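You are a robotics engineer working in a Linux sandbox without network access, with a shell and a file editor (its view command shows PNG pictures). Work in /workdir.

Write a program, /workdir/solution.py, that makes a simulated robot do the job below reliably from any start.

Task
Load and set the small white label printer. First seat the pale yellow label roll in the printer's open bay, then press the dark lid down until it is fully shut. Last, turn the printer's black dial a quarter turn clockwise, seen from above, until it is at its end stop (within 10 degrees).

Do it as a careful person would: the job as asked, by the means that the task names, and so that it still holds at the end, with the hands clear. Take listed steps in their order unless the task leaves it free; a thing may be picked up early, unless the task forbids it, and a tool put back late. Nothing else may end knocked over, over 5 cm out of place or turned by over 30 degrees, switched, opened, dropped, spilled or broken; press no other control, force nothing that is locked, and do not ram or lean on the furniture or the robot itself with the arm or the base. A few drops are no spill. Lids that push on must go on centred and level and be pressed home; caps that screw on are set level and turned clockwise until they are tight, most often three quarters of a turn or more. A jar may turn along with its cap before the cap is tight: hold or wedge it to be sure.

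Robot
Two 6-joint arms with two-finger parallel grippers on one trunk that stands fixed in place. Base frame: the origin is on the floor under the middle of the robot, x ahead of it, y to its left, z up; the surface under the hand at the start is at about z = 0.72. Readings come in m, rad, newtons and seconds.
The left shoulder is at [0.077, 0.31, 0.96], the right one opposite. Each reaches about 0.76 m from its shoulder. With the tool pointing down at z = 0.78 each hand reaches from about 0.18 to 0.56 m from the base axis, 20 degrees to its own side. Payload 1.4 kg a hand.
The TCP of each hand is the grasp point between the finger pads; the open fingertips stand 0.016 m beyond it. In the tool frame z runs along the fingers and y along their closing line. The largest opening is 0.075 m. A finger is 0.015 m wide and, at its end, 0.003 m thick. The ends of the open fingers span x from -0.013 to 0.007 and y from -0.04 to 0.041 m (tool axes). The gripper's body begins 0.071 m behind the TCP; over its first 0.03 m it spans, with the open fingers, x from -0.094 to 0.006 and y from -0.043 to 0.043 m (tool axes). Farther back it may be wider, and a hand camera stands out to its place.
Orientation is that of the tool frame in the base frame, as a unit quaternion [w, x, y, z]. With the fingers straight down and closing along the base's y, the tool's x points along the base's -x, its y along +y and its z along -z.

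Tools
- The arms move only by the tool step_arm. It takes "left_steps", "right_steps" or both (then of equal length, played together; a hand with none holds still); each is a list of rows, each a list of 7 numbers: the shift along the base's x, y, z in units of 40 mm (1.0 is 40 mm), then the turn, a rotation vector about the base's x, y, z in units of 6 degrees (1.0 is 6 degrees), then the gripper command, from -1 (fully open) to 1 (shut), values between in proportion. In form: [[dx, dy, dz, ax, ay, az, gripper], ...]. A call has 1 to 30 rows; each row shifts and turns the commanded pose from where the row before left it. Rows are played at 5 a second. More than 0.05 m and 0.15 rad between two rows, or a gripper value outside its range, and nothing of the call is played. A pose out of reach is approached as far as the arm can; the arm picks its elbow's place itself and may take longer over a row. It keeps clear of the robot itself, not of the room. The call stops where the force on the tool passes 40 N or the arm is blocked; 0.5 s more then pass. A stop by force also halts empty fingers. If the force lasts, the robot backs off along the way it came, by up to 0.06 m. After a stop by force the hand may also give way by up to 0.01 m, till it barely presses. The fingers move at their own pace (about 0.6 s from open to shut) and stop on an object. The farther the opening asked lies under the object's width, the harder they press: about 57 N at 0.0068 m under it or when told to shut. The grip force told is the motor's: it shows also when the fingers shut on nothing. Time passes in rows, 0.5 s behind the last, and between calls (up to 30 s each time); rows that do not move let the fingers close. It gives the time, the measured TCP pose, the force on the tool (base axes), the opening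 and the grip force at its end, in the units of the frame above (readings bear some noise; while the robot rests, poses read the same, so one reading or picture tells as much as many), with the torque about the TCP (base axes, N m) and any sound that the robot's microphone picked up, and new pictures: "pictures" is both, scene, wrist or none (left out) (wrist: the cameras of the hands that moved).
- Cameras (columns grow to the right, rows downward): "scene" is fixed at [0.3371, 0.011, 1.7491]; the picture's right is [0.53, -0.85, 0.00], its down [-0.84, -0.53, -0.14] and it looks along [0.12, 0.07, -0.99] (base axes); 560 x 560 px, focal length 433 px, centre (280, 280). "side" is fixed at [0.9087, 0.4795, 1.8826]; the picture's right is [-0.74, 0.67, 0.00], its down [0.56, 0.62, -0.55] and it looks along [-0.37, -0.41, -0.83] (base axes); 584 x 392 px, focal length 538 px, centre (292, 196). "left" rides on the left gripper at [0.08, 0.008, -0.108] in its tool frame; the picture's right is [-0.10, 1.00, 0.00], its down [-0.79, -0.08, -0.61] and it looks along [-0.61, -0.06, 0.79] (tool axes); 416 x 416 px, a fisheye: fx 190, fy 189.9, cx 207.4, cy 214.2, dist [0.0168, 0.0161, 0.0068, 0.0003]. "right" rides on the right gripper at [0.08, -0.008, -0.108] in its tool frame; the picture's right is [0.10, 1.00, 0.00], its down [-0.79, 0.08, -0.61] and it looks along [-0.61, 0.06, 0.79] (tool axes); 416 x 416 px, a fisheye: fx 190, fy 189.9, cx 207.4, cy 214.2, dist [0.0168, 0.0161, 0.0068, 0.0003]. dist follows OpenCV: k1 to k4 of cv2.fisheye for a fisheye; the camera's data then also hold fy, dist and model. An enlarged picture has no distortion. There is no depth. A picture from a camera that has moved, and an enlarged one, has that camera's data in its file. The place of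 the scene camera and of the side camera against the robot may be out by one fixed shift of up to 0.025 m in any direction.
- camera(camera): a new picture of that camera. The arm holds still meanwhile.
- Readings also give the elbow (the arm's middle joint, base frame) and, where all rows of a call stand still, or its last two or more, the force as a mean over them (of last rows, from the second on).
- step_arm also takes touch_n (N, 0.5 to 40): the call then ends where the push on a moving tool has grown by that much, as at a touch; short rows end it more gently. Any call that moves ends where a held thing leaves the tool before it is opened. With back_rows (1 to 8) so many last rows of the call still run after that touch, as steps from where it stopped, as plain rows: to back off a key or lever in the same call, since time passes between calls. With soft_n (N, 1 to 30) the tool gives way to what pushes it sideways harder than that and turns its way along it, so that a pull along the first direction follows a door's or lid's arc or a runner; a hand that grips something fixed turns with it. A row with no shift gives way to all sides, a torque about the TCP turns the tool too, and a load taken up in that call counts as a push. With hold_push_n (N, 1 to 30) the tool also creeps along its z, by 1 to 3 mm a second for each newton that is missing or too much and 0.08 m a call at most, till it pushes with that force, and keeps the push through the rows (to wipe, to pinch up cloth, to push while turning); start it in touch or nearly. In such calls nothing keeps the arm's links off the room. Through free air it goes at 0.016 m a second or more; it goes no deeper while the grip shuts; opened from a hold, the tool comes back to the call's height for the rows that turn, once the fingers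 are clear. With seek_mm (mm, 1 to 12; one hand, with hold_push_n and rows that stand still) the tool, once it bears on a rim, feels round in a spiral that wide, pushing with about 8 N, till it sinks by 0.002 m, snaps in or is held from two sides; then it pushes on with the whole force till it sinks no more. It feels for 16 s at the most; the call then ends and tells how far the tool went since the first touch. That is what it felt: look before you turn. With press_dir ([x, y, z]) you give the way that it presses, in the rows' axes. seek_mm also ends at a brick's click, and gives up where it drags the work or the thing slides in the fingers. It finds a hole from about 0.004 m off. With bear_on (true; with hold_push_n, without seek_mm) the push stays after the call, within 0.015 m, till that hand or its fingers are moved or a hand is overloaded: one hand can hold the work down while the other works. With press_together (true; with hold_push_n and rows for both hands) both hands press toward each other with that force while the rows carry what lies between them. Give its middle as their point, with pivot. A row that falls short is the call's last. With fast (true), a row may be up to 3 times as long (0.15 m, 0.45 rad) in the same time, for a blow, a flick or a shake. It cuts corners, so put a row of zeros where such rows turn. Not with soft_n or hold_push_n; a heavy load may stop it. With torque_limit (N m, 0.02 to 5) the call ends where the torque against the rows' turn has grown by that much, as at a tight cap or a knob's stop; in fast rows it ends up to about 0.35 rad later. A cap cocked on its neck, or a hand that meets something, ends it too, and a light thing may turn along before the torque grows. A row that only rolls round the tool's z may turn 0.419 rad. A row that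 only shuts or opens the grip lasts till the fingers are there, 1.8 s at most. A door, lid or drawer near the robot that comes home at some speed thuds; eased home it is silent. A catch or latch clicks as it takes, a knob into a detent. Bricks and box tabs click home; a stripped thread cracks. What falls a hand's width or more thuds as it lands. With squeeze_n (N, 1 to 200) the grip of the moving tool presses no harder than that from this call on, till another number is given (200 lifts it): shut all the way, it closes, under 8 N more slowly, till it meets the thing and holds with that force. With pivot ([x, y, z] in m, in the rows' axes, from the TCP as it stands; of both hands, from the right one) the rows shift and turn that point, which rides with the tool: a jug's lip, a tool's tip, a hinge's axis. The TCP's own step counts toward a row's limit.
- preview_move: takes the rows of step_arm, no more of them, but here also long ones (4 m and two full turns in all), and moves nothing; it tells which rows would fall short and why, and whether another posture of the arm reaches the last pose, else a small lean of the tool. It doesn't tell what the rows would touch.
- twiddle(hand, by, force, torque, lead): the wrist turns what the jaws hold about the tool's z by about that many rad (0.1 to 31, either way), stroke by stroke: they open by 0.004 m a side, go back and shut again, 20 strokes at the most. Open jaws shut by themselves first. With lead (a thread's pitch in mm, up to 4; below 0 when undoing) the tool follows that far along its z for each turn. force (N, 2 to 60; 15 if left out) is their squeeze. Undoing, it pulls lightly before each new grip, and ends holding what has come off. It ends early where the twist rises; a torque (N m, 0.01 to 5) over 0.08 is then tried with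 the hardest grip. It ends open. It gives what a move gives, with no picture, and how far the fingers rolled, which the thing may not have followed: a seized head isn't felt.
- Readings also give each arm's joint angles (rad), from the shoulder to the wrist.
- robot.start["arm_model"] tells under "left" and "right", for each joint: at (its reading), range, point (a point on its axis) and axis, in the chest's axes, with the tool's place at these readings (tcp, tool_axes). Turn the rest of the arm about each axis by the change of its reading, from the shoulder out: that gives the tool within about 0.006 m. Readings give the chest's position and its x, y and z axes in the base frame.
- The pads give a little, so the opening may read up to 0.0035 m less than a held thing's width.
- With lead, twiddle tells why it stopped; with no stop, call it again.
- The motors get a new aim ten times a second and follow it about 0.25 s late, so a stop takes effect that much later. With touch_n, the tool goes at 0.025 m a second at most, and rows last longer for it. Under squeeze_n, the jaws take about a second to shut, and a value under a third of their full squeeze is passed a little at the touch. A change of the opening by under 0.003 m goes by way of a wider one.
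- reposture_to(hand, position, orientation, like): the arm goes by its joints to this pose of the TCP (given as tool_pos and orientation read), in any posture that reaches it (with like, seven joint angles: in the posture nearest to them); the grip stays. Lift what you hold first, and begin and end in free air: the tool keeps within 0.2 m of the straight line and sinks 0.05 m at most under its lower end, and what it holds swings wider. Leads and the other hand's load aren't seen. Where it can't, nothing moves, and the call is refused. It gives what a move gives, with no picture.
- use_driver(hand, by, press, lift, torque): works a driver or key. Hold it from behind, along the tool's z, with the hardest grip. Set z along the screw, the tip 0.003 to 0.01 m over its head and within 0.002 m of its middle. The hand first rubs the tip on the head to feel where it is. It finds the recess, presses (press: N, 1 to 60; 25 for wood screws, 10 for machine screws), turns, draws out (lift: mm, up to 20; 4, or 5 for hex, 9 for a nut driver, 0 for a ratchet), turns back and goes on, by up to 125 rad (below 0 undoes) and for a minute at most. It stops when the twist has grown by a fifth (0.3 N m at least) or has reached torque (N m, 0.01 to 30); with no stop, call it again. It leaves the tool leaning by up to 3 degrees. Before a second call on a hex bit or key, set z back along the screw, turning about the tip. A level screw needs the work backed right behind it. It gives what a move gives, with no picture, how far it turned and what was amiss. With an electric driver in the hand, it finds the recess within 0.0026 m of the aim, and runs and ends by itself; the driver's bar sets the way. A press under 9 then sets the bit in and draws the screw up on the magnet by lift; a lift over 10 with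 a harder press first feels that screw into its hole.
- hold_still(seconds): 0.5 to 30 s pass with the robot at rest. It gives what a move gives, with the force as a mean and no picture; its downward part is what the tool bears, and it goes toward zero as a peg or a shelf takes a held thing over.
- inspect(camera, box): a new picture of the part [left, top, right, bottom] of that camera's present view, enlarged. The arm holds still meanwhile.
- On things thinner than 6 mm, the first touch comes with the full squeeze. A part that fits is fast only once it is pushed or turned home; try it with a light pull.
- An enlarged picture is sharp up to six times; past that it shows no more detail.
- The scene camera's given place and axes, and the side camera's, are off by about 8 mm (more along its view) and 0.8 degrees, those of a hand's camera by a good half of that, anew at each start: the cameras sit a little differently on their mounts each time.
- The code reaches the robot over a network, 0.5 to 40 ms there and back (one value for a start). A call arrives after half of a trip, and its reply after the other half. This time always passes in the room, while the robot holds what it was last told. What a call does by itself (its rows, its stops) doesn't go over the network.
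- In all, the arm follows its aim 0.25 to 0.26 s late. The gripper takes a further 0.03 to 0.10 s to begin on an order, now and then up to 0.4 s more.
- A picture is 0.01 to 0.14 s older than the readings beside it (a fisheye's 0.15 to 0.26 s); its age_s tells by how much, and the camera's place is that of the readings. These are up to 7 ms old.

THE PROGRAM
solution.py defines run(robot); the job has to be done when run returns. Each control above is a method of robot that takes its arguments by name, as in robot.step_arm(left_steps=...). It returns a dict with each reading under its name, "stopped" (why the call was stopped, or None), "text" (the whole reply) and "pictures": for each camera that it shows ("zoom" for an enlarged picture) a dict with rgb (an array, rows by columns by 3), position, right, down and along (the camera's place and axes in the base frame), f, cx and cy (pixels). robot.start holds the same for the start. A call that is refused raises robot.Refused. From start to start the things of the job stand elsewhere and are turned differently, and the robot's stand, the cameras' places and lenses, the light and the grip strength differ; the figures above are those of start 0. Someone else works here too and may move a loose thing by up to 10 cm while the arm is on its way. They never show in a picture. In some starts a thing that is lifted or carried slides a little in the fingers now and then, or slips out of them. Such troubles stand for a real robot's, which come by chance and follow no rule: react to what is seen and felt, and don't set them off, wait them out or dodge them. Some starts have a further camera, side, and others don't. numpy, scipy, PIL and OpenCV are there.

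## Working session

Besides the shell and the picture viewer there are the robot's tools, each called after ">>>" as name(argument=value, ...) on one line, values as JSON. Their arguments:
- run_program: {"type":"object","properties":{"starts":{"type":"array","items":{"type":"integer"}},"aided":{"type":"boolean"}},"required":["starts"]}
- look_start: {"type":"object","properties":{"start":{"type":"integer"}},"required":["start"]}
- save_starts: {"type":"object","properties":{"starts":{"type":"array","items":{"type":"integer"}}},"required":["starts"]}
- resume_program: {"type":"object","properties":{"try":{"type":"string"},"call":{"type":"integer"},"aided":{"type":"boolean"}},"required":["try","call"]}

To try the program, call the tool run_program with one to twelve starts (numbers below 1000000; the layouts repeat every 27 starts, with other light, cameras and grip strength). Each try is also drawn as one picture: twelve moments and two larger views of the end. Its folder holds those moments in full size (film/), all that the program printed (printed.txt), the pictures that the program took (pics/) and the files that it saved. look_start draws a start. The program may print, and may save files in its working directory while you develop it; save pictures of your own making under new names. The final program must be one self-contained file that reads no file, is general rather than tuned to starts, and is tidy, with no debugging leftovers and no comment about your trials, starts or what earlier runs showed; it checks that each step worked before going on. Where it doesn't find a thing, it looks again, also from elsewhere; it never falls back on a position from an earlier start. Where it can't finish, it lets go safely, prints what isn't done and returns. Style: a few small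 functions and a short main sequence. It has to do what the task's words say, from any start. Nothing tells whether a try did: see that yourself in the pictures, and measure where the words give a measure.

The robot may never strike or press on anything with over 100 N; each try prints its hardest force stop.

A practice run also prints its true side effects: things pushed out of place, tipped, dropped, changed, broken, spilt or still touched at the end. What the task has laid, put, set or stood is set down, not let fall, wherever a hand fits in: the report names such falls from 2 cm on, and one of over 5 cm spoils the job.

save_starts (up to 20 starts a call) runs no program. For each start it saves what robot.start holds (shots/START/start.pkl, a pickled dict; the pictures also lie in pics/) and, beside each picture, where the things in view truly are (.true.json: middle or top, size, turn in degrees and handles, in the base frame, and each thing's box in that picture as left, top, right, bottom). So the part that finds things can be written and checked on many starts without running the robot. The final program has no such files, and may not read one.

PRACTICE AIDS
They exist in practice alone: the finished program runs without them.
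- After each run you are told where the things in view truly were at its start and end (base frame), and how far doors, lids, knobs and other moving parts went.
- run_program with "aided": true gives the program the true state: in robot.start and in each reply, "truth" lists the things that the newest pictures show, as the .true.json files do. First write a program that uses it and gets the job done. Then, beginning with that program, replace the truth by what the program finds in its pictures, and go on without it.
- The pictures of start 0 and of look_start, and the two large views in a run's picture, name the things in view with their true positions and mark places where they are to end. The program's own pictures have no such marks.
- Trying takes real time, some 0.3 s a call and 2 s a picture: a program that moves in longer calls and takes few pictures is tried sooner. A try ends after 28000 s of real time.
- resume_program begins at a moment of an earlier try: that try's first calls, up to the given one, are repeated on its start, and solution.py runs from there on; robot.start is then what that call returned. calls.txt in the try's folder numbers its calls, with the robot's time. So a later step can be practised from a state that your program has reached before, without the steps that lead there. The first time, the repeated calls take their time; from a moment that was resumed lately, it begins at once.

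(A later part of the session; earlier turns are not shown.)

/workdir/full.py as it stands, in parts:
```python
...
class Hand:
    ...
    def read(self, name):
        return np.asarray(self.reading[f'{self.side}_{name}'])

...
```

```bash
cd /workdir && for s in 1029 1030 1003; do echo == $s; sed -n '/SURVEY read_dial/,$p' runs/031_start$s/log.txt | grep -E '^DIAL|SURVEY|Trouble|sighted|^   mv' | sed -E 's/^   mv . t [0-9.]+ \[[^]]*\] //; s/ lag \[[^]]*\]//; s/ slack.*//; s/ F \[[^]]*\]//' | awk '/^DIAL/{print $0, "|", last; next} /^err/{last=$0; next} {print}' | cut -c1-150; done
```

```text
== 1029
SURVEY read_dial -29.4
  sighted [ 0.5444 -0.0568  0.72  ] dz -0.0021 skew [ 2.7  0.7 -3.8]
  sighted [ 0.5445 -0.057   0.72  ] dz -0.0030 skew [ 3.   0.5 -3.9]
DIAL [-30.0] hand -29.2 lean 0.0 w 0.0317 | err [0.8 0.9 9.2] [-0.1 -0.7 -0.1] M [0.03 0.08 0.  ] w 0.0317 0.0
DIAL [-30.0] hand -29.6 lean -0.1 w 0.0317 | err [-0.4  0.6 -0.5] [-0.1 -0.   0.2] M [-0.01 -0.03 -0.04] w 0.0317 0.1
DIAL [-30.0] hand -29.6 lean -0.1 w 0.0092 | err [-0.5  0.4 -0.8] [-0.1  0.1  0.2] M [ 0.   -0.03 -0.01] w 0.0092 0.1
DIAL [-18.2] hand -17.7 lean 0.1 w 0.0115 | err [ 1.  -0.5 -2. ] [0.2 0.1 0.5] M [ 0.07  0.1  -0.03] w 0.0115 0.1
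DIAL [-6.4] hand -5.8 lean 0.4 w 0.0073 | err [ 1.   0.3 -2.3] [0.5 0.1 0.8] M [-0.03 -0.08  0.1 ] w 0.0073 0.1
DIAL [3.4] hand 6.2 lean 0.6 w 0.0075 | err [ 0.7  0.2 -2.1] [ 0.7 -0.2  0.9] M [-0.01 -0.12  0.11] w 0.0075 0.5
DIAL [15.8] hand 18.7 lean 0.3 w 0.0075 | err [ 0.3  0.2 -1.8] [0.5 0.  0.6] M [ 0.04 -0.05  0.06] w 0.0075 0.9
DIAL [27.7] hand 30.6 lean -0.1 w 0.0075 | err [-0.4  0.1 -2.2] [0.3 0.3 0.9] M [ 0.07 -0.11  0.07] w 0.0075 0.4
DIAL [40.3] hand 43.1 lean 0.5 w 0.0076 | err [-0.9  1.1 -2.6] [0.5 0.6 0.5] M [ 0.05 -0.07  0.07] w 0.0076 1.0
DIAL [52.8] hand 54.9 lean 2.8 w 0.0083 | err [-1.7  0.8 -2.5] [0.6 1.2 0.9] M [ 0.11 -0.03  0.04] w 0.0083 2.1
DIAL [60.0] hand 66.3 lean 5.7 w 0.0093 | err [-2.2  0.9 -2.3] [0.4 1.4 1.6] M [0.11 0.13 0.14] w 0.0093 9.7
DIAL [60.0] hand 67.4 lean 6.6 w 0.0323 | err [ 0.1 -0.5 -0.4] [0.1 0.5 0.6] M [0.04 0.06 0.08] w 0.0323 0.1
SURVEY read_dial 58.7
== 1030
SURVEY read_dial -28.4
  sighted [ 0.542  -0.1324  0.72  ] dz -0.0050 skew [4.5 2.  3.1]
  sighted [ 0.5414 -0.1327  0.72  ] dz -0.0092 skew [4.4 2.1 3.5]
DIAL [-30.0] hand -28.1 lean -0.4 w 0.0318 | err [ 3.3 -3.   6.9] [-0.6 -0.4 -0.2] M [0.06 0.02 0.03] w 0.0318 0.0
DIAL [-30.0] hand -28.1 lean -0.1 w 0.0318 | err [ 0.6 -1.2 -1.2] [-0.1  0.  -0.2] M [ 0.01  0.04 -0.02] w 0.0318 0.0
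DIAL [-29.6] hand -28.3 lean -0.0 w 0.0095 | err [ 1.3 -1.  -2.4] [-0.1 -0.3 -0.1] M [ 0.05  0.05 -0.02] w 0.0095 0.2
DIAL [-18.3] hand -16.5 lean 0.7 w 0.0099 | err [ 2.1 -0.5 -1.6] [ 0.6 -0.5  0.2] M [0.05 0.01 0.09] w 0.0099 1.2
DIAL [-6.4] hand -4.4 lean 0.7 w 0.0098 | err [ 1.9 -0.9 -1.3] [ 0.5 -0.5  0.2] M [0.07 0.03 0.1 ] w 0.0098 1.4
DIAL [3.8] hand 7.4 lean 0.8 w 0.0094 | err [ 0.9  0.3 -1. ] [ 0.3 -0.7  0.4] M [ 0.   -0.11  0.08] w 0.0094 0.3
DIAL [11.6] hand 19.4 lean 1.3 w 0.0095 | err [ 1.7  0.2 -0.8] [ 0.6 -1.2  0.5] M [ 0.05 -0.07  0.11] w 0.0095 0.0
DIAL [23.9] hand 31.7 lean 2.4 w 0.0095 | err [ 2.4 -0.3 -0.6] [ 0.5 -1.3  0.3] M [ 0.02 -0.09  0.03] w 0.0095 0.7
DIAL [35.6] hand 43.5 lean 6.0 w 0.0099 | err [ 2.5 -2.  -0.1] [-0.1 -1.   0.5] M [ 0.03 -0.04  0.07] w 0.0099 1.4
DIAL [51.1] hand 55.8 lean 10.0 w 0.0099 | err [ 2.3 -1.2  0.7] [ 0.1 -1.   0.3] M [ 0.03 -0.06  0.07] w 0.0099 1.2
DIAL [60.0] hand 67.1 lean 13.6 w 0.0107 | err [ 2.9 -1.4  1.5] [ 0.1 -0.6  1. ] M [0.15 0.16 0.22] w 0.0107 10.7
DIAL [58.6] hand 68.1 lean 13.7 w 0.0328 | err [ 1.8 -0.9  0.3] [ 0.3 -0.9  0.2] M [ 0.05 -0.03  0.07] w 0.0328 0.1
SURVEY read_dial 59.7
== 1003
SURVEY read_dial -29.0
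  sighted [ 0.5402 -0.133   0.72  ] dz -0.0040 skew [4.3 2.1 2.3]
  sighted [ 0.5415 -0.1329  0.72  ] dz -0.0084 skew [4.1 1.7 3. ]
DIAL [-30.0] hand -29.3 lean -0.0 w 0.0327 | err [-0.1  0.   1.3] [-0.   0.1  0.2] M [ 0.   -0.03  0.02] w 0.0327 0.0
DIAL [-29.6] hand -28.9 lean 0.0 w 0.0090 | err [0.1 0.3 1.2] [ 0.1  0.1 -0.1] M [ 0.04 -0.02  0.05] w 0.009 0.0
DIAL [-18.5] hand -17.4 lean 0.6 w 0.0091 | err [ 1.4  0.1 -0.6] [ 0.4 -0.4  0.6] M [ 0.06 -0.01  0.07] w 0.0091 1.2
DIAL [-7.5] hand -5.6 lean 1.0 w 0.0090 | err [ 1.   0.  -0.3] [ 0.6 -0.6  0.9] M [ 0.   -0.07  0.05] w 0.009 0.0
DIAL [0.2] hand 6.6 lean 0.8 w 0.0090 | err [1.2 0.7 0.5] [ 0.5 -0.5  0.8] M [ 0.01 -0.13  0.12] w 0.009 0.6
DIAL [12.4] hand 18.6 lean 0.7 w 0.0090 | err [1.6 0.  0.5] [ 0.6 -0.4  1. ] M [ 0.02 -0.14  0.08] w 0.009 0.4
DIAL [25.0] hand 31.0 lean 2.9 w 0.0090 | err [ 2.3 -0.3  0.5] [ 0.4 -0.8  0.7] M [-0.02 -0.05  0.11] w 0.009 0.8
DIAL [37.3] hand 42.9 lean 6.5 w 0.0092 | err [ 2.5 -1.1  0.9] [ 0.  -0.4  0.9] M [ 0.07 -0.06  0.07] w 0.0092 2.1
DIAL [52.4] hand 55.3 lean 10.5 w 0.0092 | err [ 1.7 -1.7  1.7] [-0.1 -0.4  0.6] M [0.02 0.01 0.06] w 0.0092 1.8
DIAL [60.0] hand 66.7 lean 14.4 w 0.0105 | err [ 2.7 -1.   2.8] [ 0.1 -0.4  1.4] M [0.12 0.08 0.18] w 0.0105 9.1
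DIAL [58.8] hand 67.8 lean 14.7 w 0.0315 | err [ 2.9 -1.7  4.4] [-0.3 -0.7  0.3] M [ 0.04 -0.06  0.07] w 0.0315 0.1
SURVEY read_dial 55.9
```

```bash
cd /workdir && ls && cmp final_030.py full.py && cp final_030.py solution.py && wc -l solution.py && python -c "import ast;ast.parse(open('solution.py').read())" && cat solution.py
```

```text
a.txt
a0.txt
a1.txt
ba.py
build.sh
clear.py
core.py
core_v1.py
dev.py
dev_solution.py
devtail.py
dials.pkl
ed.py
exp1.py
exp2.py
exp3.py
final_030.py
fingerpar.pkl
fm.py
full.py
full_027.py
hand.py
hand_old.py
hand_v1.py
kin.py
log.txt
mont.py
nofixed.py
pics
probe_dial.py
probe_lid.py
probe_lying.py
probe_near.py
rank0.pkl
rank1.pkl
runs
shots
solution.py
start0
t1.py
t10.py
t11.py
t12.py
t13.py
t14.py
t15.py
t16.py
t17.py
t18.py
t19.py
t2.py
t20.py
t21.py
t22.py
t23.py
t24.py
t25.py
t26.py
t27.py
t28.py
t29.py
t3.py
t30.py
t4.py
t5.py
t6.py
t7.py
t8.py
t8b.py
t9.py
tab.py
task.py
task_v1.py
v
vis.py
zm.py
902 solution.py
"""Seat the label roll in the printer's bay, shut the lid and turn the dial to its end stop."""
import copy
import itertools
from collections import namedtuple

import cv2
import numpy as np
from scipy.ndimage import map_coordinates
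from scipy.spatial.transform import Rotation

COUNTER_Z = 0.72
WORK_CENTRE, WORK_HALF = (0.52, 0.0), (0.34, 0.5)

# Printer frame: origin under its middle, x to its right, y toward the hinge, z up.
DECK_Z, RIM_Z = 0.0495, 0.078
BAY, BAY_HALF = np.array([0.0, 0.0365, 0.012]), np.array([0.06, 0.045])
FRONT = np.array([0.0, -0.165, 0.0])
HINGE = np.array([0.0, 0.087, 0.082])
LID_LENGTH, LID_OPEN = 0.1015, 105.0
DIAL = np.array([-0.025, -0.0537, DECK_Z])
DISC_TOP, RIDGE_TOP, DIAL_STOP = 0.0065, 0.0208, 60.0
ROLL_RADIUS, ROLL_HEIGHT = 0.026, 0.045

# Tool frame: a finger's sections (z, x of its back edge, thickness) and its outline as the hand's camera sees it.
MAX_OPEN = 0.075
FINGERTIP = np.array([0.002, 0.0, 0.016])
FINGER = np.array([(0.016, -0.002, 0.003), (0.005, -0.013, 0.0055), (-0.0065, -0.026, 0.007), (-0.028, -0.05, 0.015),
                   (-0.045, -0.07, 0.023), (-0.052, -0.094, 0.025), (-0.07, -0.094, 0.027)])
FINGER_OUTLINE = 0.001 * np.array([(5, 23.7, -48), (5, 14.5, -26.5), (5, 6.7, -6.5), (5, 5.5, 3), (5, 2.7, 17.2),
                                   (2, 0.4, 17.2), (-7, -1.2, 6), (-19, -0.4, -6.5), (-45, 2.2, -29)])

WHITE, BLACK, SLATE, BLUE = (215, 212, 203), (38, 37, 35), (58, 57, 66), (135, 172, 203)
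YELLOW, CORE, WOOD, SHADE = (234, 225, 159), (55, 52, 42), (180, 150, 100), (150, 148, 140)
SIDE_LIGHT = np.array([0.62, 0.55, 0.44])
SURE = 0.58


class Trouble(Exception):
    """A step did not go as it should."""


# ---------------------------------------------------------------- geometry

def frame(pos=(0, 0, 0), **turns):
    """A 4x4 pose from a position and turns in degrees about moving axes, in the order given."""
    pose = np.eye(4)
    if turns:
        pose[:3, :3] = Rotation.from_euler(''.join(turns).upper(), [list(turns.values())], degrees=True).as_matrix()[0]
    pose[:3, 3] = pos
    return pose


def tool_frame(pos, heading, tilt, lean=0):
    """The tool pointing down, its tip swung by tilt toward the heading and by lean to the left of that."""
    return frame(pos, z=heading, x=lean, y=180 - tilt)


def shifted(pose, shift):
    return frame(shift) @ pose


def raised(pose, height):
    return shifted(pose, (0, 0, height))


def apply(pose, points):
    return np.asarray(points) @ pose[:3, :3].T + pose[:3, 3]


def nudge(pose, twist, centre=(0, 0, 0)):
    """The pose shifted by twist[:3] and turned by twist[3:] about its own point centre."""
    out = pose.copy()
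    out[:3, :3] = Rotation.from_rotvec(twist[3:]).as_matrix() @ pose[:3, :3]
    out[:3, 3] = apply(pose, centre) + twist[:3] - out[:3, :3] @ centre
    return out


def between(start, end):
    """The shift and the rotation vector that lead from one pose to another."""
    return np.r_[end[:3, 3] - start[:3, 3], Rotation.from_matrix(end[:3, :3] @ start[:3, :3].T).as_rotvec()]


def unit(v):
    return v / (np.linalg.norm(v, axis=-1, keepdims=True) + 1e-12)


def bearing(v):
    return np.degrees(np.arctan2(v[1], v[0]))


def wrap(angle):
    return (angle + 180) % 360 - 180


def grid(centre, half, step):
    xs, ys = (np.arange(c - h, c + h + 1e-9, step) for c, h in zip(centre, np.broadcast_to(half, 2)))
    return np.array([(x, y, centre[2]) for x in xs for y in ys])


def tones(rgb):
    """Brightness, blueness and greenness; exposure and colour cast only offset them."""
    r, g, b = np.moveaxis(np.log(np.asarray(rgb, np.float32) + 12), -1, 0)
    return np.stack([(r + g + b) / 3, 2 * (b - g), 5 * (g - r)], -1)


def along_lines(lines, step):
    """Points about a step apart on straight lines given by their ends, and the lines' directions there."""
    span = lines[:, 1] - lines[:, 0]
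    counts = np.maximum(1, np.rint(np.linalg.norm(span, axis=1) / step)).astype(int)
    which = np.repeat(np.arange(len(lines)), counts)
    part = np.concatenate([(np.arange(n) + 0.5) / n for n in counts])
    return lines[which, 0] + part[:, None] * span[which], unit(span)[which]


class Prism:
    """A convex outline between two heights, placed by a pose; share weighs it in comparisons of colour."""

    def __init__(self, outline, heights, colour, pose=None, share=1.0):
        pose = frame() if pose is None else pose
        self.colour, self.share = np.array(colour, float), share
        self.foot, self.top = (apply(pose, [(*p, z) for p in outline]) for z in heights)
        self.corners, up = np.vstack([self.foot, self.top]), pose[:3, 2]
        self.normals = np.vstack([unit(np.cross(np.roll(self.foot, -1, 0) - self.foot, up)), up, -up])
        self.offsets = np.sum(self.normals * np.vstack([self.foot, self.top[0], self.foot[0]]), 1)

    def distance(self, points):
        beyond = self.normals @ points.T - self.offsets[:, None]
        side, end = beyond[:-2].max(0), beyond[-2:].max(0)
        return np.where((side > 0) & (end > 0), np.hypot(side, end), np.maximum(side, end))

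    def hides(self, points, eye):
        """Which points lie behind this solid, seen from the eye."""
        rate = self.normals @ (eye - points).T + 1e-12
        cross = (self.offsets[:, None] - 3e-4 - self.normals @ points.T) / rate
        return np.where(rate < 0, cross, 0).max(0) < np.where(rate > 0, cross, 1).min(0)

    def edges(self, eye):
        """The ends of the edges that can show from the eye; a round side shows only its silhouette."""
        facing = (self.normals @ eye > self.offsets)[:-2]
        upright = (facing != np.roll(facing, 1)) | (len(facing) == 4)
        rings = [np.stack([ring, np.roll(ring, -1, 0)], 1) for ring in (self.foot, self.top)]
        return np.vstack(rings + [np.stack([self.foot, self.top], 1)[upright]])

    def surface(self, density, rng):
        """Points spread over the faces, with their normals and their colours in light from above."""
        foot, top = self.foot, self.top
        foot_on, top_on = np.roll(foot, -1, 0), np.roll(top, -1, 0)
        triangles = np.vstack([np.stack(np.broadcast_arrays(*corners), 1) for corners in (
            (foot, foot_on, top), (top_on, top, foot_on), (top, top_on, top.mean(0)), (foot_on, foot, foot.mean(0)))])
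        normals = np.cross(triangles[:, 1] - triangles[:, 0], triangles[:, 2] - triangles[:, 0])
        area, count = np.cumsum(np.linalg.norm(normals, axis=1)), int(density * self.share) + 1
        pick = np.searchsorted(area, (np.arange(count) + 0.5) / count * area[-1])
        points = np.einsum('ij,ijk->ik', rng.dirichlet(np.ones(3), count), triangles[pick])
        normals = unit(normals[pick])
        return points, normals, self.colour * (SIDE_LIGHT + (1 - SIDE_LIGHT) * np.clip(normals[:, 2:], 0, 1))


def box(x, y, z, colour, pose=None, share=1.0):
    return Prism([(x[0], y[0]), (x[1], y[0]), (x[1], y[1]), (x[0], y[1])], z, colour, pose, share)


def cylinder(radius, z, colour, pose=None, share=1.0):
    angle = np.linspace(0, 2 * np.pi, 32, endpoint=False)
    return Prism(radius * np.c_[np.cos(angle), np.sin(angle)], z, colour, pose, share)


# ---------------------------------------------------------------- models of the things

class Model:
    """A thing's solids and the patch of ground around it."""

    def __init__(self, solids, ground=None, step=0.003):
        self.solids, self.ground, self.step, self.samples = solids, ground, step, {}
        self.corners = np.vstack([s.corners for s in solids])
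        self.centre = np.mean([s.corners.mean(0) for s in solids], 0)

    def clearance(self, points):
        return min(s.distance(points).min() for s in self.solids)

    def visible(self, points, eye):
        return ~np.any([s.hides(points, eye) for s in self.solids], 0)

    def patches(self, eye, density):
        """Visible surface points and the tones expected there."""
        if density not in self.samples:
            rng = np.random.default_rng(0)
            parts = [s.surface(density, rng) for s in [*self.solids, self.ground] if s]
            self.samples[density] = [np.vstack(column) for column in zip(*parts)]
        points, normals, colours = self.samples[density]
        keep = np.flatnonzero(np.sum(unit(eye - points) * normals, 1) > 0.15)
        keep = keep[self.visible(points[keep], eye)]
        return points[keep], tones(colours[keep])

    def contours(self, eye):
        """Visible points on the edges, and the edges' directions."""
        points, tangents = along_lines(np.vstack([s.edges(eye) for s in self.solids]), self.step)
        keep = self.visible(points, eye)
        return points[keep], tangents[keep]


class Fingers:
    """The dark outline of the two open fingers against whatever lies behind them."""
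    centre = np.zeros(3)

    def __init__(self, opening):
        line = FINGER_OUTLINE + (0, opening / 2, 0)
        lines = [np.stack([one[:-1], one[1:]], 1) for one in (line, line[::-1] * (1, -1, 1))]
        self.points, self.tangents = along_lines(np.vstack(lines), 0.002)

    def contours(self, eye):
        return self.points, self.tangents

    def patches(self, eye, density):
        out = unit(np.cross(self.tangents, eye - self.points))
        points = np.vstack([self.points + gap * out for gap in (-0.0012, 0.0012, 0.003)])
        return points, tones(np.repeat([BLACK, (150, 145, 135), (150, 145, 135)], len(out), 0))


def lid_frame(angle):
    return frame(HINGE, x=-angle)


def printer_model(lid):
    wide, deep, high = (-0.065, 0.065), (-0.0085, 0.0815), (0, RIM_Z)
    return Model([box(wide, (-0.0865, -0.0135), (0, DECK_Z), WHITE, share=5),
                  box(wide, (-0.0135, -0.0085), high, WHITE), box(wide, (0.0815, 0.0865), high, WHITE),
                  box((-0.065, -0.06), deep, high, WHITE), box((0.06, 0.065), deep, high, WHITE),
                  box((-0.06, 0.06), deep, (0, BAY[2]), WHITE, share=2),
                  box((0.0238, 0.0532), (-0.066, -0.0468), (DECK_Z, 0.0603), BLUE, share=1.2),
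                  cylinder(0.0145, (0, DISC_TOP), BLACK, frame(DIAL), 1.2),
                  box((-0.016, 0.016), (-0.099, -0.09), (0.0025, 0.016), SLATE, lid_frame(lid), 0.1),
                  box(wide, (-LID_LENGTH, 0), (-0.0025, 0.0025), SLATE, lid_frame(lid), 3)],
                 box((-0.095, 0.095), (-0.12, 0.07), (-0.001, 0), WOOD, share=5))


def dial_model():
    """The dial on its deck: disc, ridge, the ridge's lit top and the white mark, which points along y."""
    top, mark = (RIDGE_TOP, RIDGE_TOP + 4e-4), (RIDGE_TOP + 4e-4, RIDGE_TOP + 8e-4)
    return Model([cylinder(0.0137, (0, DISC_TOP), (52, 52, 50), share=6),
                  box((-0.0027, 0.0027), (-0.0126, 0.0126), (DISC_TOP, RIDGE_TOP), (32, 32, 30), share=16),
                  box((-0.00185, 0.00185), (-0.0117, 0.0117), top, (76, 76, 74), share=8),
                  box((-0.001, 0.001), (0.0023, 0.0113), mark, (240, 240, 235), share=4)],
                 cylinder(0.02, (-0.001, 0), (190, 188, 180), share=8), step=0.001)


def middle_height(lying):
    return ROLL_RADIUS if lying else ROLL_HEIGHT / 2


def roll_model(ground=WOOD, lying=False):
    """The roll about its middle, standing or lying along its x, on a ground of that colour or in the air."""
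    half, pose = ROLL_HEIGHT / 2, frame(y=90 * lying)
    ends = [cylinder(0.0076, z, CORE, pose, 0.5) for z in ((half, half + 4e-4), (-half - 4e-4, -half))]
    below = middle_height(lying)
    return Model([cylinder(ROLL_RADIUS, (-half, half), YELLOW, pose, 7), *ends],
                 ground and cylinder(0.052, (-below - 0.001, -below), ground, share=5), step=0.002)


def hand_parts(opening):
    """Points on the two fingers, the gripper's body and its camera, in the tool frame."""
    heights = np.arange(0.016, -0.071, -0.004)
    back, thick = (np.interp(-heights, -FINGER[:, 0], FINGER[:, k]) for k in (1, 2))
    finger = np.array([(x, opening / 2 + y, z) for z, b, t in zip(heights, back, thick)
                       for x in np.linspace(b, 0.007, 4) for y in (0, t)])
    body = list(itertools.product(np.linspace(-0.094, 0.006, 5), np.linspace(-0.055, 0.055, 5), (-0.068, -0.1)))
    cube = list(itertools.product((-0.012, 0.012), (-0.02, 0, 0.02), (-0.012, 0.012)))
    stalk = np.linspace((0, 0, -0.119), (0.08, 0, -0.119), 9)
    camera = np.vstack([apply(frame((0.092, 0, -0.124), y=-37.5), cube), stalk])
    return [finger, finger * (1, -1, 1), np.array(body), camera]


# ---------------------------------------------------------------- fitting models to pictures

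def camera_pose(picture):
    pose = frame(picture['position'])
    pose[:3, :3] = Rotation.from_matrix(np.column_stack([picture[k] for k in ('right', 'down', 'along')])).as_matrix()
    return pose


class View:
    """A picture, the pose of its camera and a mask of the part that shows the room."""

    def __init__(self, picture, pose):
        self.camera, self.pose = picture, pose
        self.rgb = np.asarray(picture['rgb'], np.float32)
        self.tones = tones(cv2.GaussianBlur(self.rgb, (0, 0), 0.8))
        self.open = np.zeros(self.rgb.shape[:2], np.uint8)
        self.open[3:-3, 3:-3] = 1
        if 'dist' in picture:
            rows, cols = np.indices(self.open.shape)
            self.open[np.hypot(cols - picture['cx'], rows - picture['cy']) > 1.14 * picture['f']] = 0

    def project(self, points):
        """Pixel indices (column, row) of points in the base frame."""
        cam = self.camera
        x, y, z = self.pose[:3, :3].T @ (points.reshape(-1, 3) - self.pose[:3, 3]).T
        if 'dist' in cam:
            off = np.sqrt(x * x + y * y) + 1e-12
            theta = np.arctan2(off, z)
            scale = theta * np.polyval([*cam['dist'][::-1], 1], theta ** 2) / off
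        else:
            scale = 1 / np.maximum(z, 1e-3)
        pixels = x * scale * cam['f'] + cam['cx'], y * scale * cam.get('fy', cam['f']) + cam['cy']
        return np.stack(pixels, -1).reshape(*points.shape[:-1], 2) - 0.5

    def index(self, pixels):
        height, width = self.open.shape
        cols, rows = (np.clip(pixels[..., k] + 0.5, 0, n - 1).astype(np.int32) for k, n in enumerate((width, height)))
        return rows * width + cols

    def shows(self, points):
        return self.open.take(self.index(self.project(points))) > 0
< truncated lines 391-677 >
...self.set_down(self.taken_at)
        if self.pose[2, 3] < COUNTER_Z + 0.15:
            self.swing_up(0.08)
        home = tool_frame(PARK * (1, np.sign(self.base[1]), 1), 0, 0)
        if np.linalg.norm(between(self.pose, home)) > 0.06:
            self.travel(home)


# ---------------------------------------------------------------- looking the job over

Overview = namedtuple('Overview', 'wide close printer')
Roll = namedtuple('Roll', 'pose lying')


def overhead_views(robot, hands):
    """Views of the counter with the names of their cameras: the fixed ones, then each hand's from two places."""
    for name in ('scene', 'side'):
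        if name in robot.start['pictures']:
            picture = robot.camera(camera=name)['pictures'][name]
            yield View(picture, camera_pose(picture)), name
    for hand in hands:
        for heading in -np.sign(hand.base[1]) * np.array([35, 10]):
            hand.travel(tool_frame(apply(frame(hand.base, z=heading), (0.5, 0, 0.04)), heading, 35))
            yield hand.view(), hand.side
        hand.withdraw()


def overview(robot, wide, camera):
    """The printer in a view of the counter, made sure of in an enlarged picture."""
    def search_for(lid):
        spots = grid((*WORK_CENTRE, COUNTER_Z), WORK_HALF, 0.016)
        pose, quality = find(wide, printer_model(lid), spots, range(0, 360, 20), [0.01] * 5 + [0.15], 8)
        return (pose, lid), quality

    printer, lid = made_out(best_fit(map(search_for, (LID_OPEN, 0))), 0.42, 'printer')
    picture = robot.inspect(camera=camera, box=wide.box_around(apply(printer, (0, 0, 0.05)), 0.15))['pictures']['zoom']
    close = View(picture, wide.pose @ np.linalg.inv(camera_pose(wide.camera)) @ camera_pose(picture))
    for _ in range(2):
        printer, _ = fit(close, printer_model(lid), printer, [0.005] * 3 + [0.02] * 3)
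    return Overview(wide, close, printer)


def survey(robot, hands, read):
    """The printer's pose on the counter and what read tells of it, from the first view that shows both."""
    for view, camera in overhead_views(robot, hands):
        try:
            seen = overview(robot, view, camera)
            state = read(seen)
        except (Trouble, robot.Refused) as unclear:
            print(f'From the {camera} camera: {unclear}')
            continue
        for hand in hands:
            hand.withdraw()
        return frame((*seen.printer[:2, 3], COUNTER_Z), z=bearing(seen.printer[:, 0])), state
    raise Trouble('no camera gives a clear view')


def without_printer(view, printer):
    for solid in printer_model(LID_OPEN).solids:
        view = view.cut(apply(printer, solid.corners))
    return view


def find_roll(view, spots, lying, ground=WOOD, expected=()):
    """The best fit of the roll with its middle near one of the spots."""
    spread = [0.008] * 3 + [0.02, 0.02, 0.2 * lying]
    return find(view, roll_model(ground, lying), spots, range(0, 180, 30 if lying else 180), spread, 3, expected)


def read_roll(seen):
    """How the roll stands or lies, in the printer's frame: in the bay, on the counter or on the deck."""
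    level = frame(seen.printer[:3, 3], z=bearing(seen.printer[:, 0]))
    mouth = grid((0, BAY[1], RIM_Z), BAY_HALF, 0.03)
    places = [(seen.close.cut(apply(seen.printer, mouth), only=True), grid(BAY, BAY_HALF - 0.022, 0.003), SHADE),
              (without_printer(seen.wide, seen.printer), grid((0, 0, 0), 0.45, 0.007), WOOD),
              (seen.close, grid((0, -0.06, DECK_Z), (0.065, 0.026), 0.003), SHADE)]

    def search_for(lying, view, spots, ground):
        spots = spots + (0, 0, middle_height(lying))
        pose, quality = find_roll(view, apply(level, spots), lying, ground)
        pose = np.linalg.inv(level) @ pose
        return Roll(frame((*pose[:2, 3], spots[0, 2]), z=bearing(pose[:, 0])), lying), quality

    fits = (search_for(lying, *place) for lying in (False, True) for place in places)
    return made_out(best_fit(fits, sure=0.45), 0.36, 'roll')


def read_lid(seen):
    """Whether the lid is shut: then its whole place is evenly dark, with nothing of the rim or the roll showing."""
    lid, deck = (apply(seen.printer, spots) for spots in (grid((0, BAY[1], HINGE[2] + 0.0025), (0.062, 0.047), 0.002),
                                                          grid((0, -0.05, DECK_Z), (0.06, 0.032), 0.004)))
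    if seen.close.shows(np.vstack([lid, deck])).mean() < 0.98:
        raise Trouble('the lid is not in full view')
    lid, deck = (seen.close.sample(seen.close.project(points)).mean(1) for points in (lid, deck))
    dark, light = np.percentile(lid, (10, 96))
    return light < 0.8 * np.percentile(deck, 70) and light < 1.9 * dark


def read_dial(seen):
    """The dial's angle, clockwise from the printer's y."""
    model, heading = dial_model(), bearing(seen.printer[:, 0])
    guesses = [frame(apply(seen.printer, DIAL), z=heading - angle) for angle in range(-50, 61, 22)]
    fits = [fit(seen.close, model, guess, [0.002] * 3 + [0, 0, 0.15]) for guess in guesses]
    return wrap(heading - bearing(made_out(best_fit(fits, sure=1), 0.3, 'dial')[:, 0]))


def sight_printer(hand, view, printer, lid, reach=0.0):
    """Correct the hand's height and turn by a view of the printer; returns the printer as this hand finds it."""
    spots, spread = grid(printer[:3, 3], reach, 0.008), [0.015] * 3 + [0.05] * 3
    seen = made_out(find(view, printer_model(lid), spots, [bearing(printer[:, 0])], spread, 3), 0.3, 'printer')
    error = between(hand.read_pose(), printer @ np.linalg.inv(seen) @ hand.pose)
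    if abs(error[2]) > 0.035 or np.linalg.norm(error[3:]) > 0.2:
        raise Trouble('the printer does not stand as it did')
    hand.correction = np.r_[0, 0, error[2:]]
    return shifted(printer, -error[:3] * (1, 1, 0))


def sight_roll(hand, printer, roll, within):
    """The roll as the hand's camera finds it within so much of its place; as last seen if the printer hides it."""
    whole, spots = hand.view(), grid(roll.pose[:3, 3], 0.01 + within, 0.005)
    outline = apply(np.linalg.inv(printer) @ roll.pose, roll_model(None, roll.lying).corners)
    if printer_model(LID_OPEN).visible(outline, whole.eye_in(printer)).mean() < 0.4:
        return roll
    settings = (whole, WOOD), (without_printer(whole, printer), WOOD), (whole, SHADE)
    pose, quality = best_fit(find_roll(view, spots, roll.lying, ground, [roll.pose]) for view, ground in settings)
    if quality < 0.2 or np.linalg.norm(between(roll.pose, pose)[:3]) > within:
        raise Trouble('the roll is not where it was')
    return Roll(frame(pose[:3, 3], z=bearing(pose[:, 0])), roll.lying)


# ---------------------------------------------------------------- the three steps

Plan = namedtuple('Plan', 'room hand grasp seat spot')
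ENOUGH_ROOM = 0.006


def on_roll(middle, heading, tilt):
    """The tool at a roll, the fingers' front edges passing a little above its middle."""
    return tool_frame(middle + (0, 0, 0.006 + 0.007 / np.sin(np.radians(tilt))), heading, tilt)


def plan_move(hand, printer, roll, place):
    """The grasp, and the tool's pose and the roll's middle at the place, with the most room at one common tilt."""
    obstacles = Model([*printer_model(LID_OPEN).solids, cylinder(0.0137, (0, RIDGE_TOP), BLACK, frame(DIAL))])

    def room(pose, opening):
        points = apply(np.linalg.inv(printer) @ pose, np.vstack(hand_parts(opening)))
        points = np.vstack([points, points + (0, 0, 0.04)])
        return min(obstacles.clearance(points), points[:, 2].min(), hand.slack(pose) / 2.2, 2 * ENOUGH_ROOM)

    middle = roll.pose[:3, 3]
    turns = (0, 15, -15, 30, -30, 45, -45)
    if roll.lying:
        across = wrap(2 * (bearing(roll.pose[:, 1]) - hand.radial(middle))) / 2
        turns = (across, across + 15, across - 15)
    spots = [(place + (-turn / 2000, back, middle_height(roll.lying)), 90 + turn)
             for back in (0, 0.003, 0.006, 0.009) for turn in (0, 5, -5, 10, -10)]
    plans = []
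    for tilt in range(28, 53, 2):
        grasps = [on_roll(middle, hand.radial(middle) + turn, tilt) for turn in turns]
        grasp = max(grasps, key=lambda pose: room(pose, MAX_OPEN))
        seats = [(on_roll(spot, heading, tilt), spot) for spot, heading in spots]
        seat, spot = max(seats, key=lambda s: room(printer @ s[0], LET_GO))
        plans.append(Plan(min(room(grasp, MAX_OPEN), room(printer @ seat, LET_GO)), hand, grasp, seat, spot))
    return max(plans, key=lambda plan: plan.room)


def choose_move(hands, printer, roll):
    """The hand to take the roll and the place to bring it to: the bay, or first the front if that gains room."""
    def best_plan(roll, place):
        nearest_first = sorted(hands, key=lambda hand: np.linalg.norm(roll.pose[:3, 3] - hand.base))
        plans = [plan_move(hand, printer, roll, place) for hand in nearest_first]
        return max(plans, key=lambda plan: min(plan.room, ENOUGH_ROOM))

    direct = best_plan(roll, BAY)
    if direct.room < ENOUGH_ROOM:
        fetched = Roll(printer @ frame(FRONT + (0, 0, middle_height(roll.lying))), roll.lying)
        fetch, load = best_plan(roll, FRONT), best_plan(fetched, BAY)
        if min(fetch.room, load.room) > direct.room + 0.001:
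            return fetch.hand, FRONT
    if direct.room < -0.003:
        raise Trouble('neither hand can get at the roll')
    return direct.hand, BAY


def pick_roll(hand, printer, roll, place):
    """Come down on the roll, looking at each stage, and take it; returns the plan and the roll in the tool's frame."""
    plan = plan_move(hand, printer, roll, place)
    for height, within in ((0.12, 0.035), (0.05, 0.02)):
        hand.travel(hand.reaching(raised(plan.grasp, height)))
        roll = sight_roll(hand, printer, roll, within)
        plan = plan_move(hand, printer, roll, place)
    hand.settle(plan.grasp, 0.002)
    roll = sight_roll(hand, printer, roll, 0.01)
    hand.take()
    return plan, np.linalg.inv(hand.pose) @ roll.pose


def load_roll(hands, printer, roll):
    """Take the roll, see how it sits in the fingers and, when over the bay, where the printer is; set it down."""
    hand, place = choose_move(hands, printer, Roll(printer @ roll.pose, roll.lying))
    hand.opening = MAX_OPEN
    along_arm = frame(printer[:3, 3], z=hand.radial(printer[:3, 3]))
    hand.travel(hand.reaching(along_arm @ tool_frame((-0.065, 0, 0.17), 0, 30), 0.05))
    printer = sight_printer(hand, hand.view(), printer, LID_OPEN, 0.048)
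    plan, held = pick_roll(hand, printer, Roll(printer @ roll.pose, roll.lying), place)
    hand.carry(printer @ shifted(plan.seat, (0, -0.025, 0.11)))
    view, model, guess = hand.view(), roll_model(None, roll.lying), hand.pose @ held
    fits = [align(view, model, raised(guess, -sunk), guess, [0.005] * 3 + [0.06] * 3) for sunk in (0, 0.005, 0.01)]
    seen, _ = max(fits, key=lambda f: f[1])
    held = np.linalg.inv(hand.pose) @ seen
    if place is BAY:
        printer = sight_printer(hand, view.cut(apply(seen, model.corners)), printer, LID_OPEN)
    hand.set_down(printer @ shifted(plan.seat, plan.spot - apply(plan.seat, held[:3, 3])))


def roll_is_seated(roll):
    return np.all(np.abs(roll.pose[:3, 3] - BAY) < (*BAY_HALF, 0.03))


def facing(hands, printer, heading):
    """The hand whose arm, reaching for the printer, points most nearly along the heading."""
    return min(hands, key=lambda hand: abs(wrap(hand.radial(printer[:3, 3]) - heading)))


def with_tip_at(point, pose):
    return shifted(pose, point - apply(pose, FINGERTIP))


def shut_lid(hands, printer, _):
    """Swing the lid over from behind with the shut fingertips, then press it home."""
    heading = bearing(printer[:, 1]) + 75
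    hand = facing(hands, printer, heading)

    def over_lid(angle, gap):
        tip = apply(printer @ lid_frame(angle), (0.04, -0.08, 0.0025 + gap))
        return hand.first_in_reach([with_tip_at(tip, tool_frame(tip, heading, tilt)) for tilt in range(25, 55)], 0.03)

    hand.opening = 0
    hand.travel(hand.reaching(tool_frame(apply(printer, (0.1, 0.06, 0.22)), heading, 25), 0.05))
    printer = sight_printer(hand, hand.view(), printer, LID_OPEN, 0.048)
    hand.travel(hand.reaching(raised(over_lid(LID_OPEN, 0.03), 0.07)))
    hand.settle(over_lid(LID_OPEN, 0.03), 0.004)
    hand.travel(*[over_lid(angle, 0.002) for angle in np.arange(LID_OPEN, 10, -15)], pace=0.01)
    hand.settle(over_lid(0, 0.01), 0.004)
    hand.step(over_lid(0, -0.012), pace=0.006)


def turn_dial(hands, printer, dial):
    """Straddle the dial's ridge, close lightly on it and turn until the soft wrist bears against the stop."""
    hand = facing(hands, printer, bearing(printer[:, 1]))

    def on_dial(angle, height=0.0):
        tip = apply(printer, DIAL + (0, 0, DISC_TOP + 0.007 + height))
        leans = sorted(range(-30, 31), key=abs)
        poses = [with_tip_at(tip, tool_frame(tip, bearing(printer[:, 1]) - angle, tilt, lean)) for lean in leans]
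        return hand.first_in_reach(poses, 0.025)

    hand.opening = ASTRIDE
    hand.travel(hand.reaching(printer @ tool_frame(DIAL + (0, 0, 0.1), 120, 25), 0.04))
    printer = sight_printer(hand, hand.view(), printer, 0, 0.048)
    above = apply(printer, DIAL + (0, 0, 0.05))
    tilt = max(range(20, 46), key=lambda t: min(hand.slack(tool_frame(above, hand.radial(above), t)), 0.035))
    hand.settle(on_dial(dial, 0.03), 0.004)
    printer = sight_printer(hand, hand.view(), printer, 0)
    if hand.settle(on_dial(dial), 0.002) > 0.005:
        raise Trouble("the fingers did not get astride the dial's ridge")
    path = [on_dial(angle) for angle in np.linspace(dial, DIAL_STOP + 8, 9)[1:]]
    try:
        hand.grip(0.0072 + 0.01 * abs(path[-1][2, 1]))
        for pose in path:
            hand.step(pose)
    finally:
        hand.grip(ASTRIDE)


# ---------------------------------------------------------------- the job

def carry_out(robot, hands, read, is_done, act, tries):
    """Draw back, look and act on what is seen, until a look shows that the step is done; tells whether it did."""
    for tries_left in range(tries, -1, -1):
        try:
            for hand in hands:
                hand.withdraw()
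            printer, state = survey(robot, hands, read)
            if is_done(state):
                return True
            if tries_left:
                act(hands, printer, state)
        except (Trouble, robot.Refused) as trouble:
            print(f'Trouble: {trouble}')
    return False


def run(robot):
    hands = Hand(robot, 'left'), Hand(robot, 'right')
    steps = {'seating the roll': (read_roll, roll_is_seated, load_roll, 12),
             'shutting the lid': (read_lid, bool, shut_lid, 6),
             'turning the dial': (read_dial, lambda dial: dial > DIAL_STOP - 5, turn_dial, 6)}
    for done, step in enumerate(steps.values()):
        if not carry_out(robot, hands, *step):
            print(f'Not done: {", ".join(list(steps)[done:])}.')
            return
    print('Done: the roll is seated, the lid is shut and the dial is at its stop.')
```

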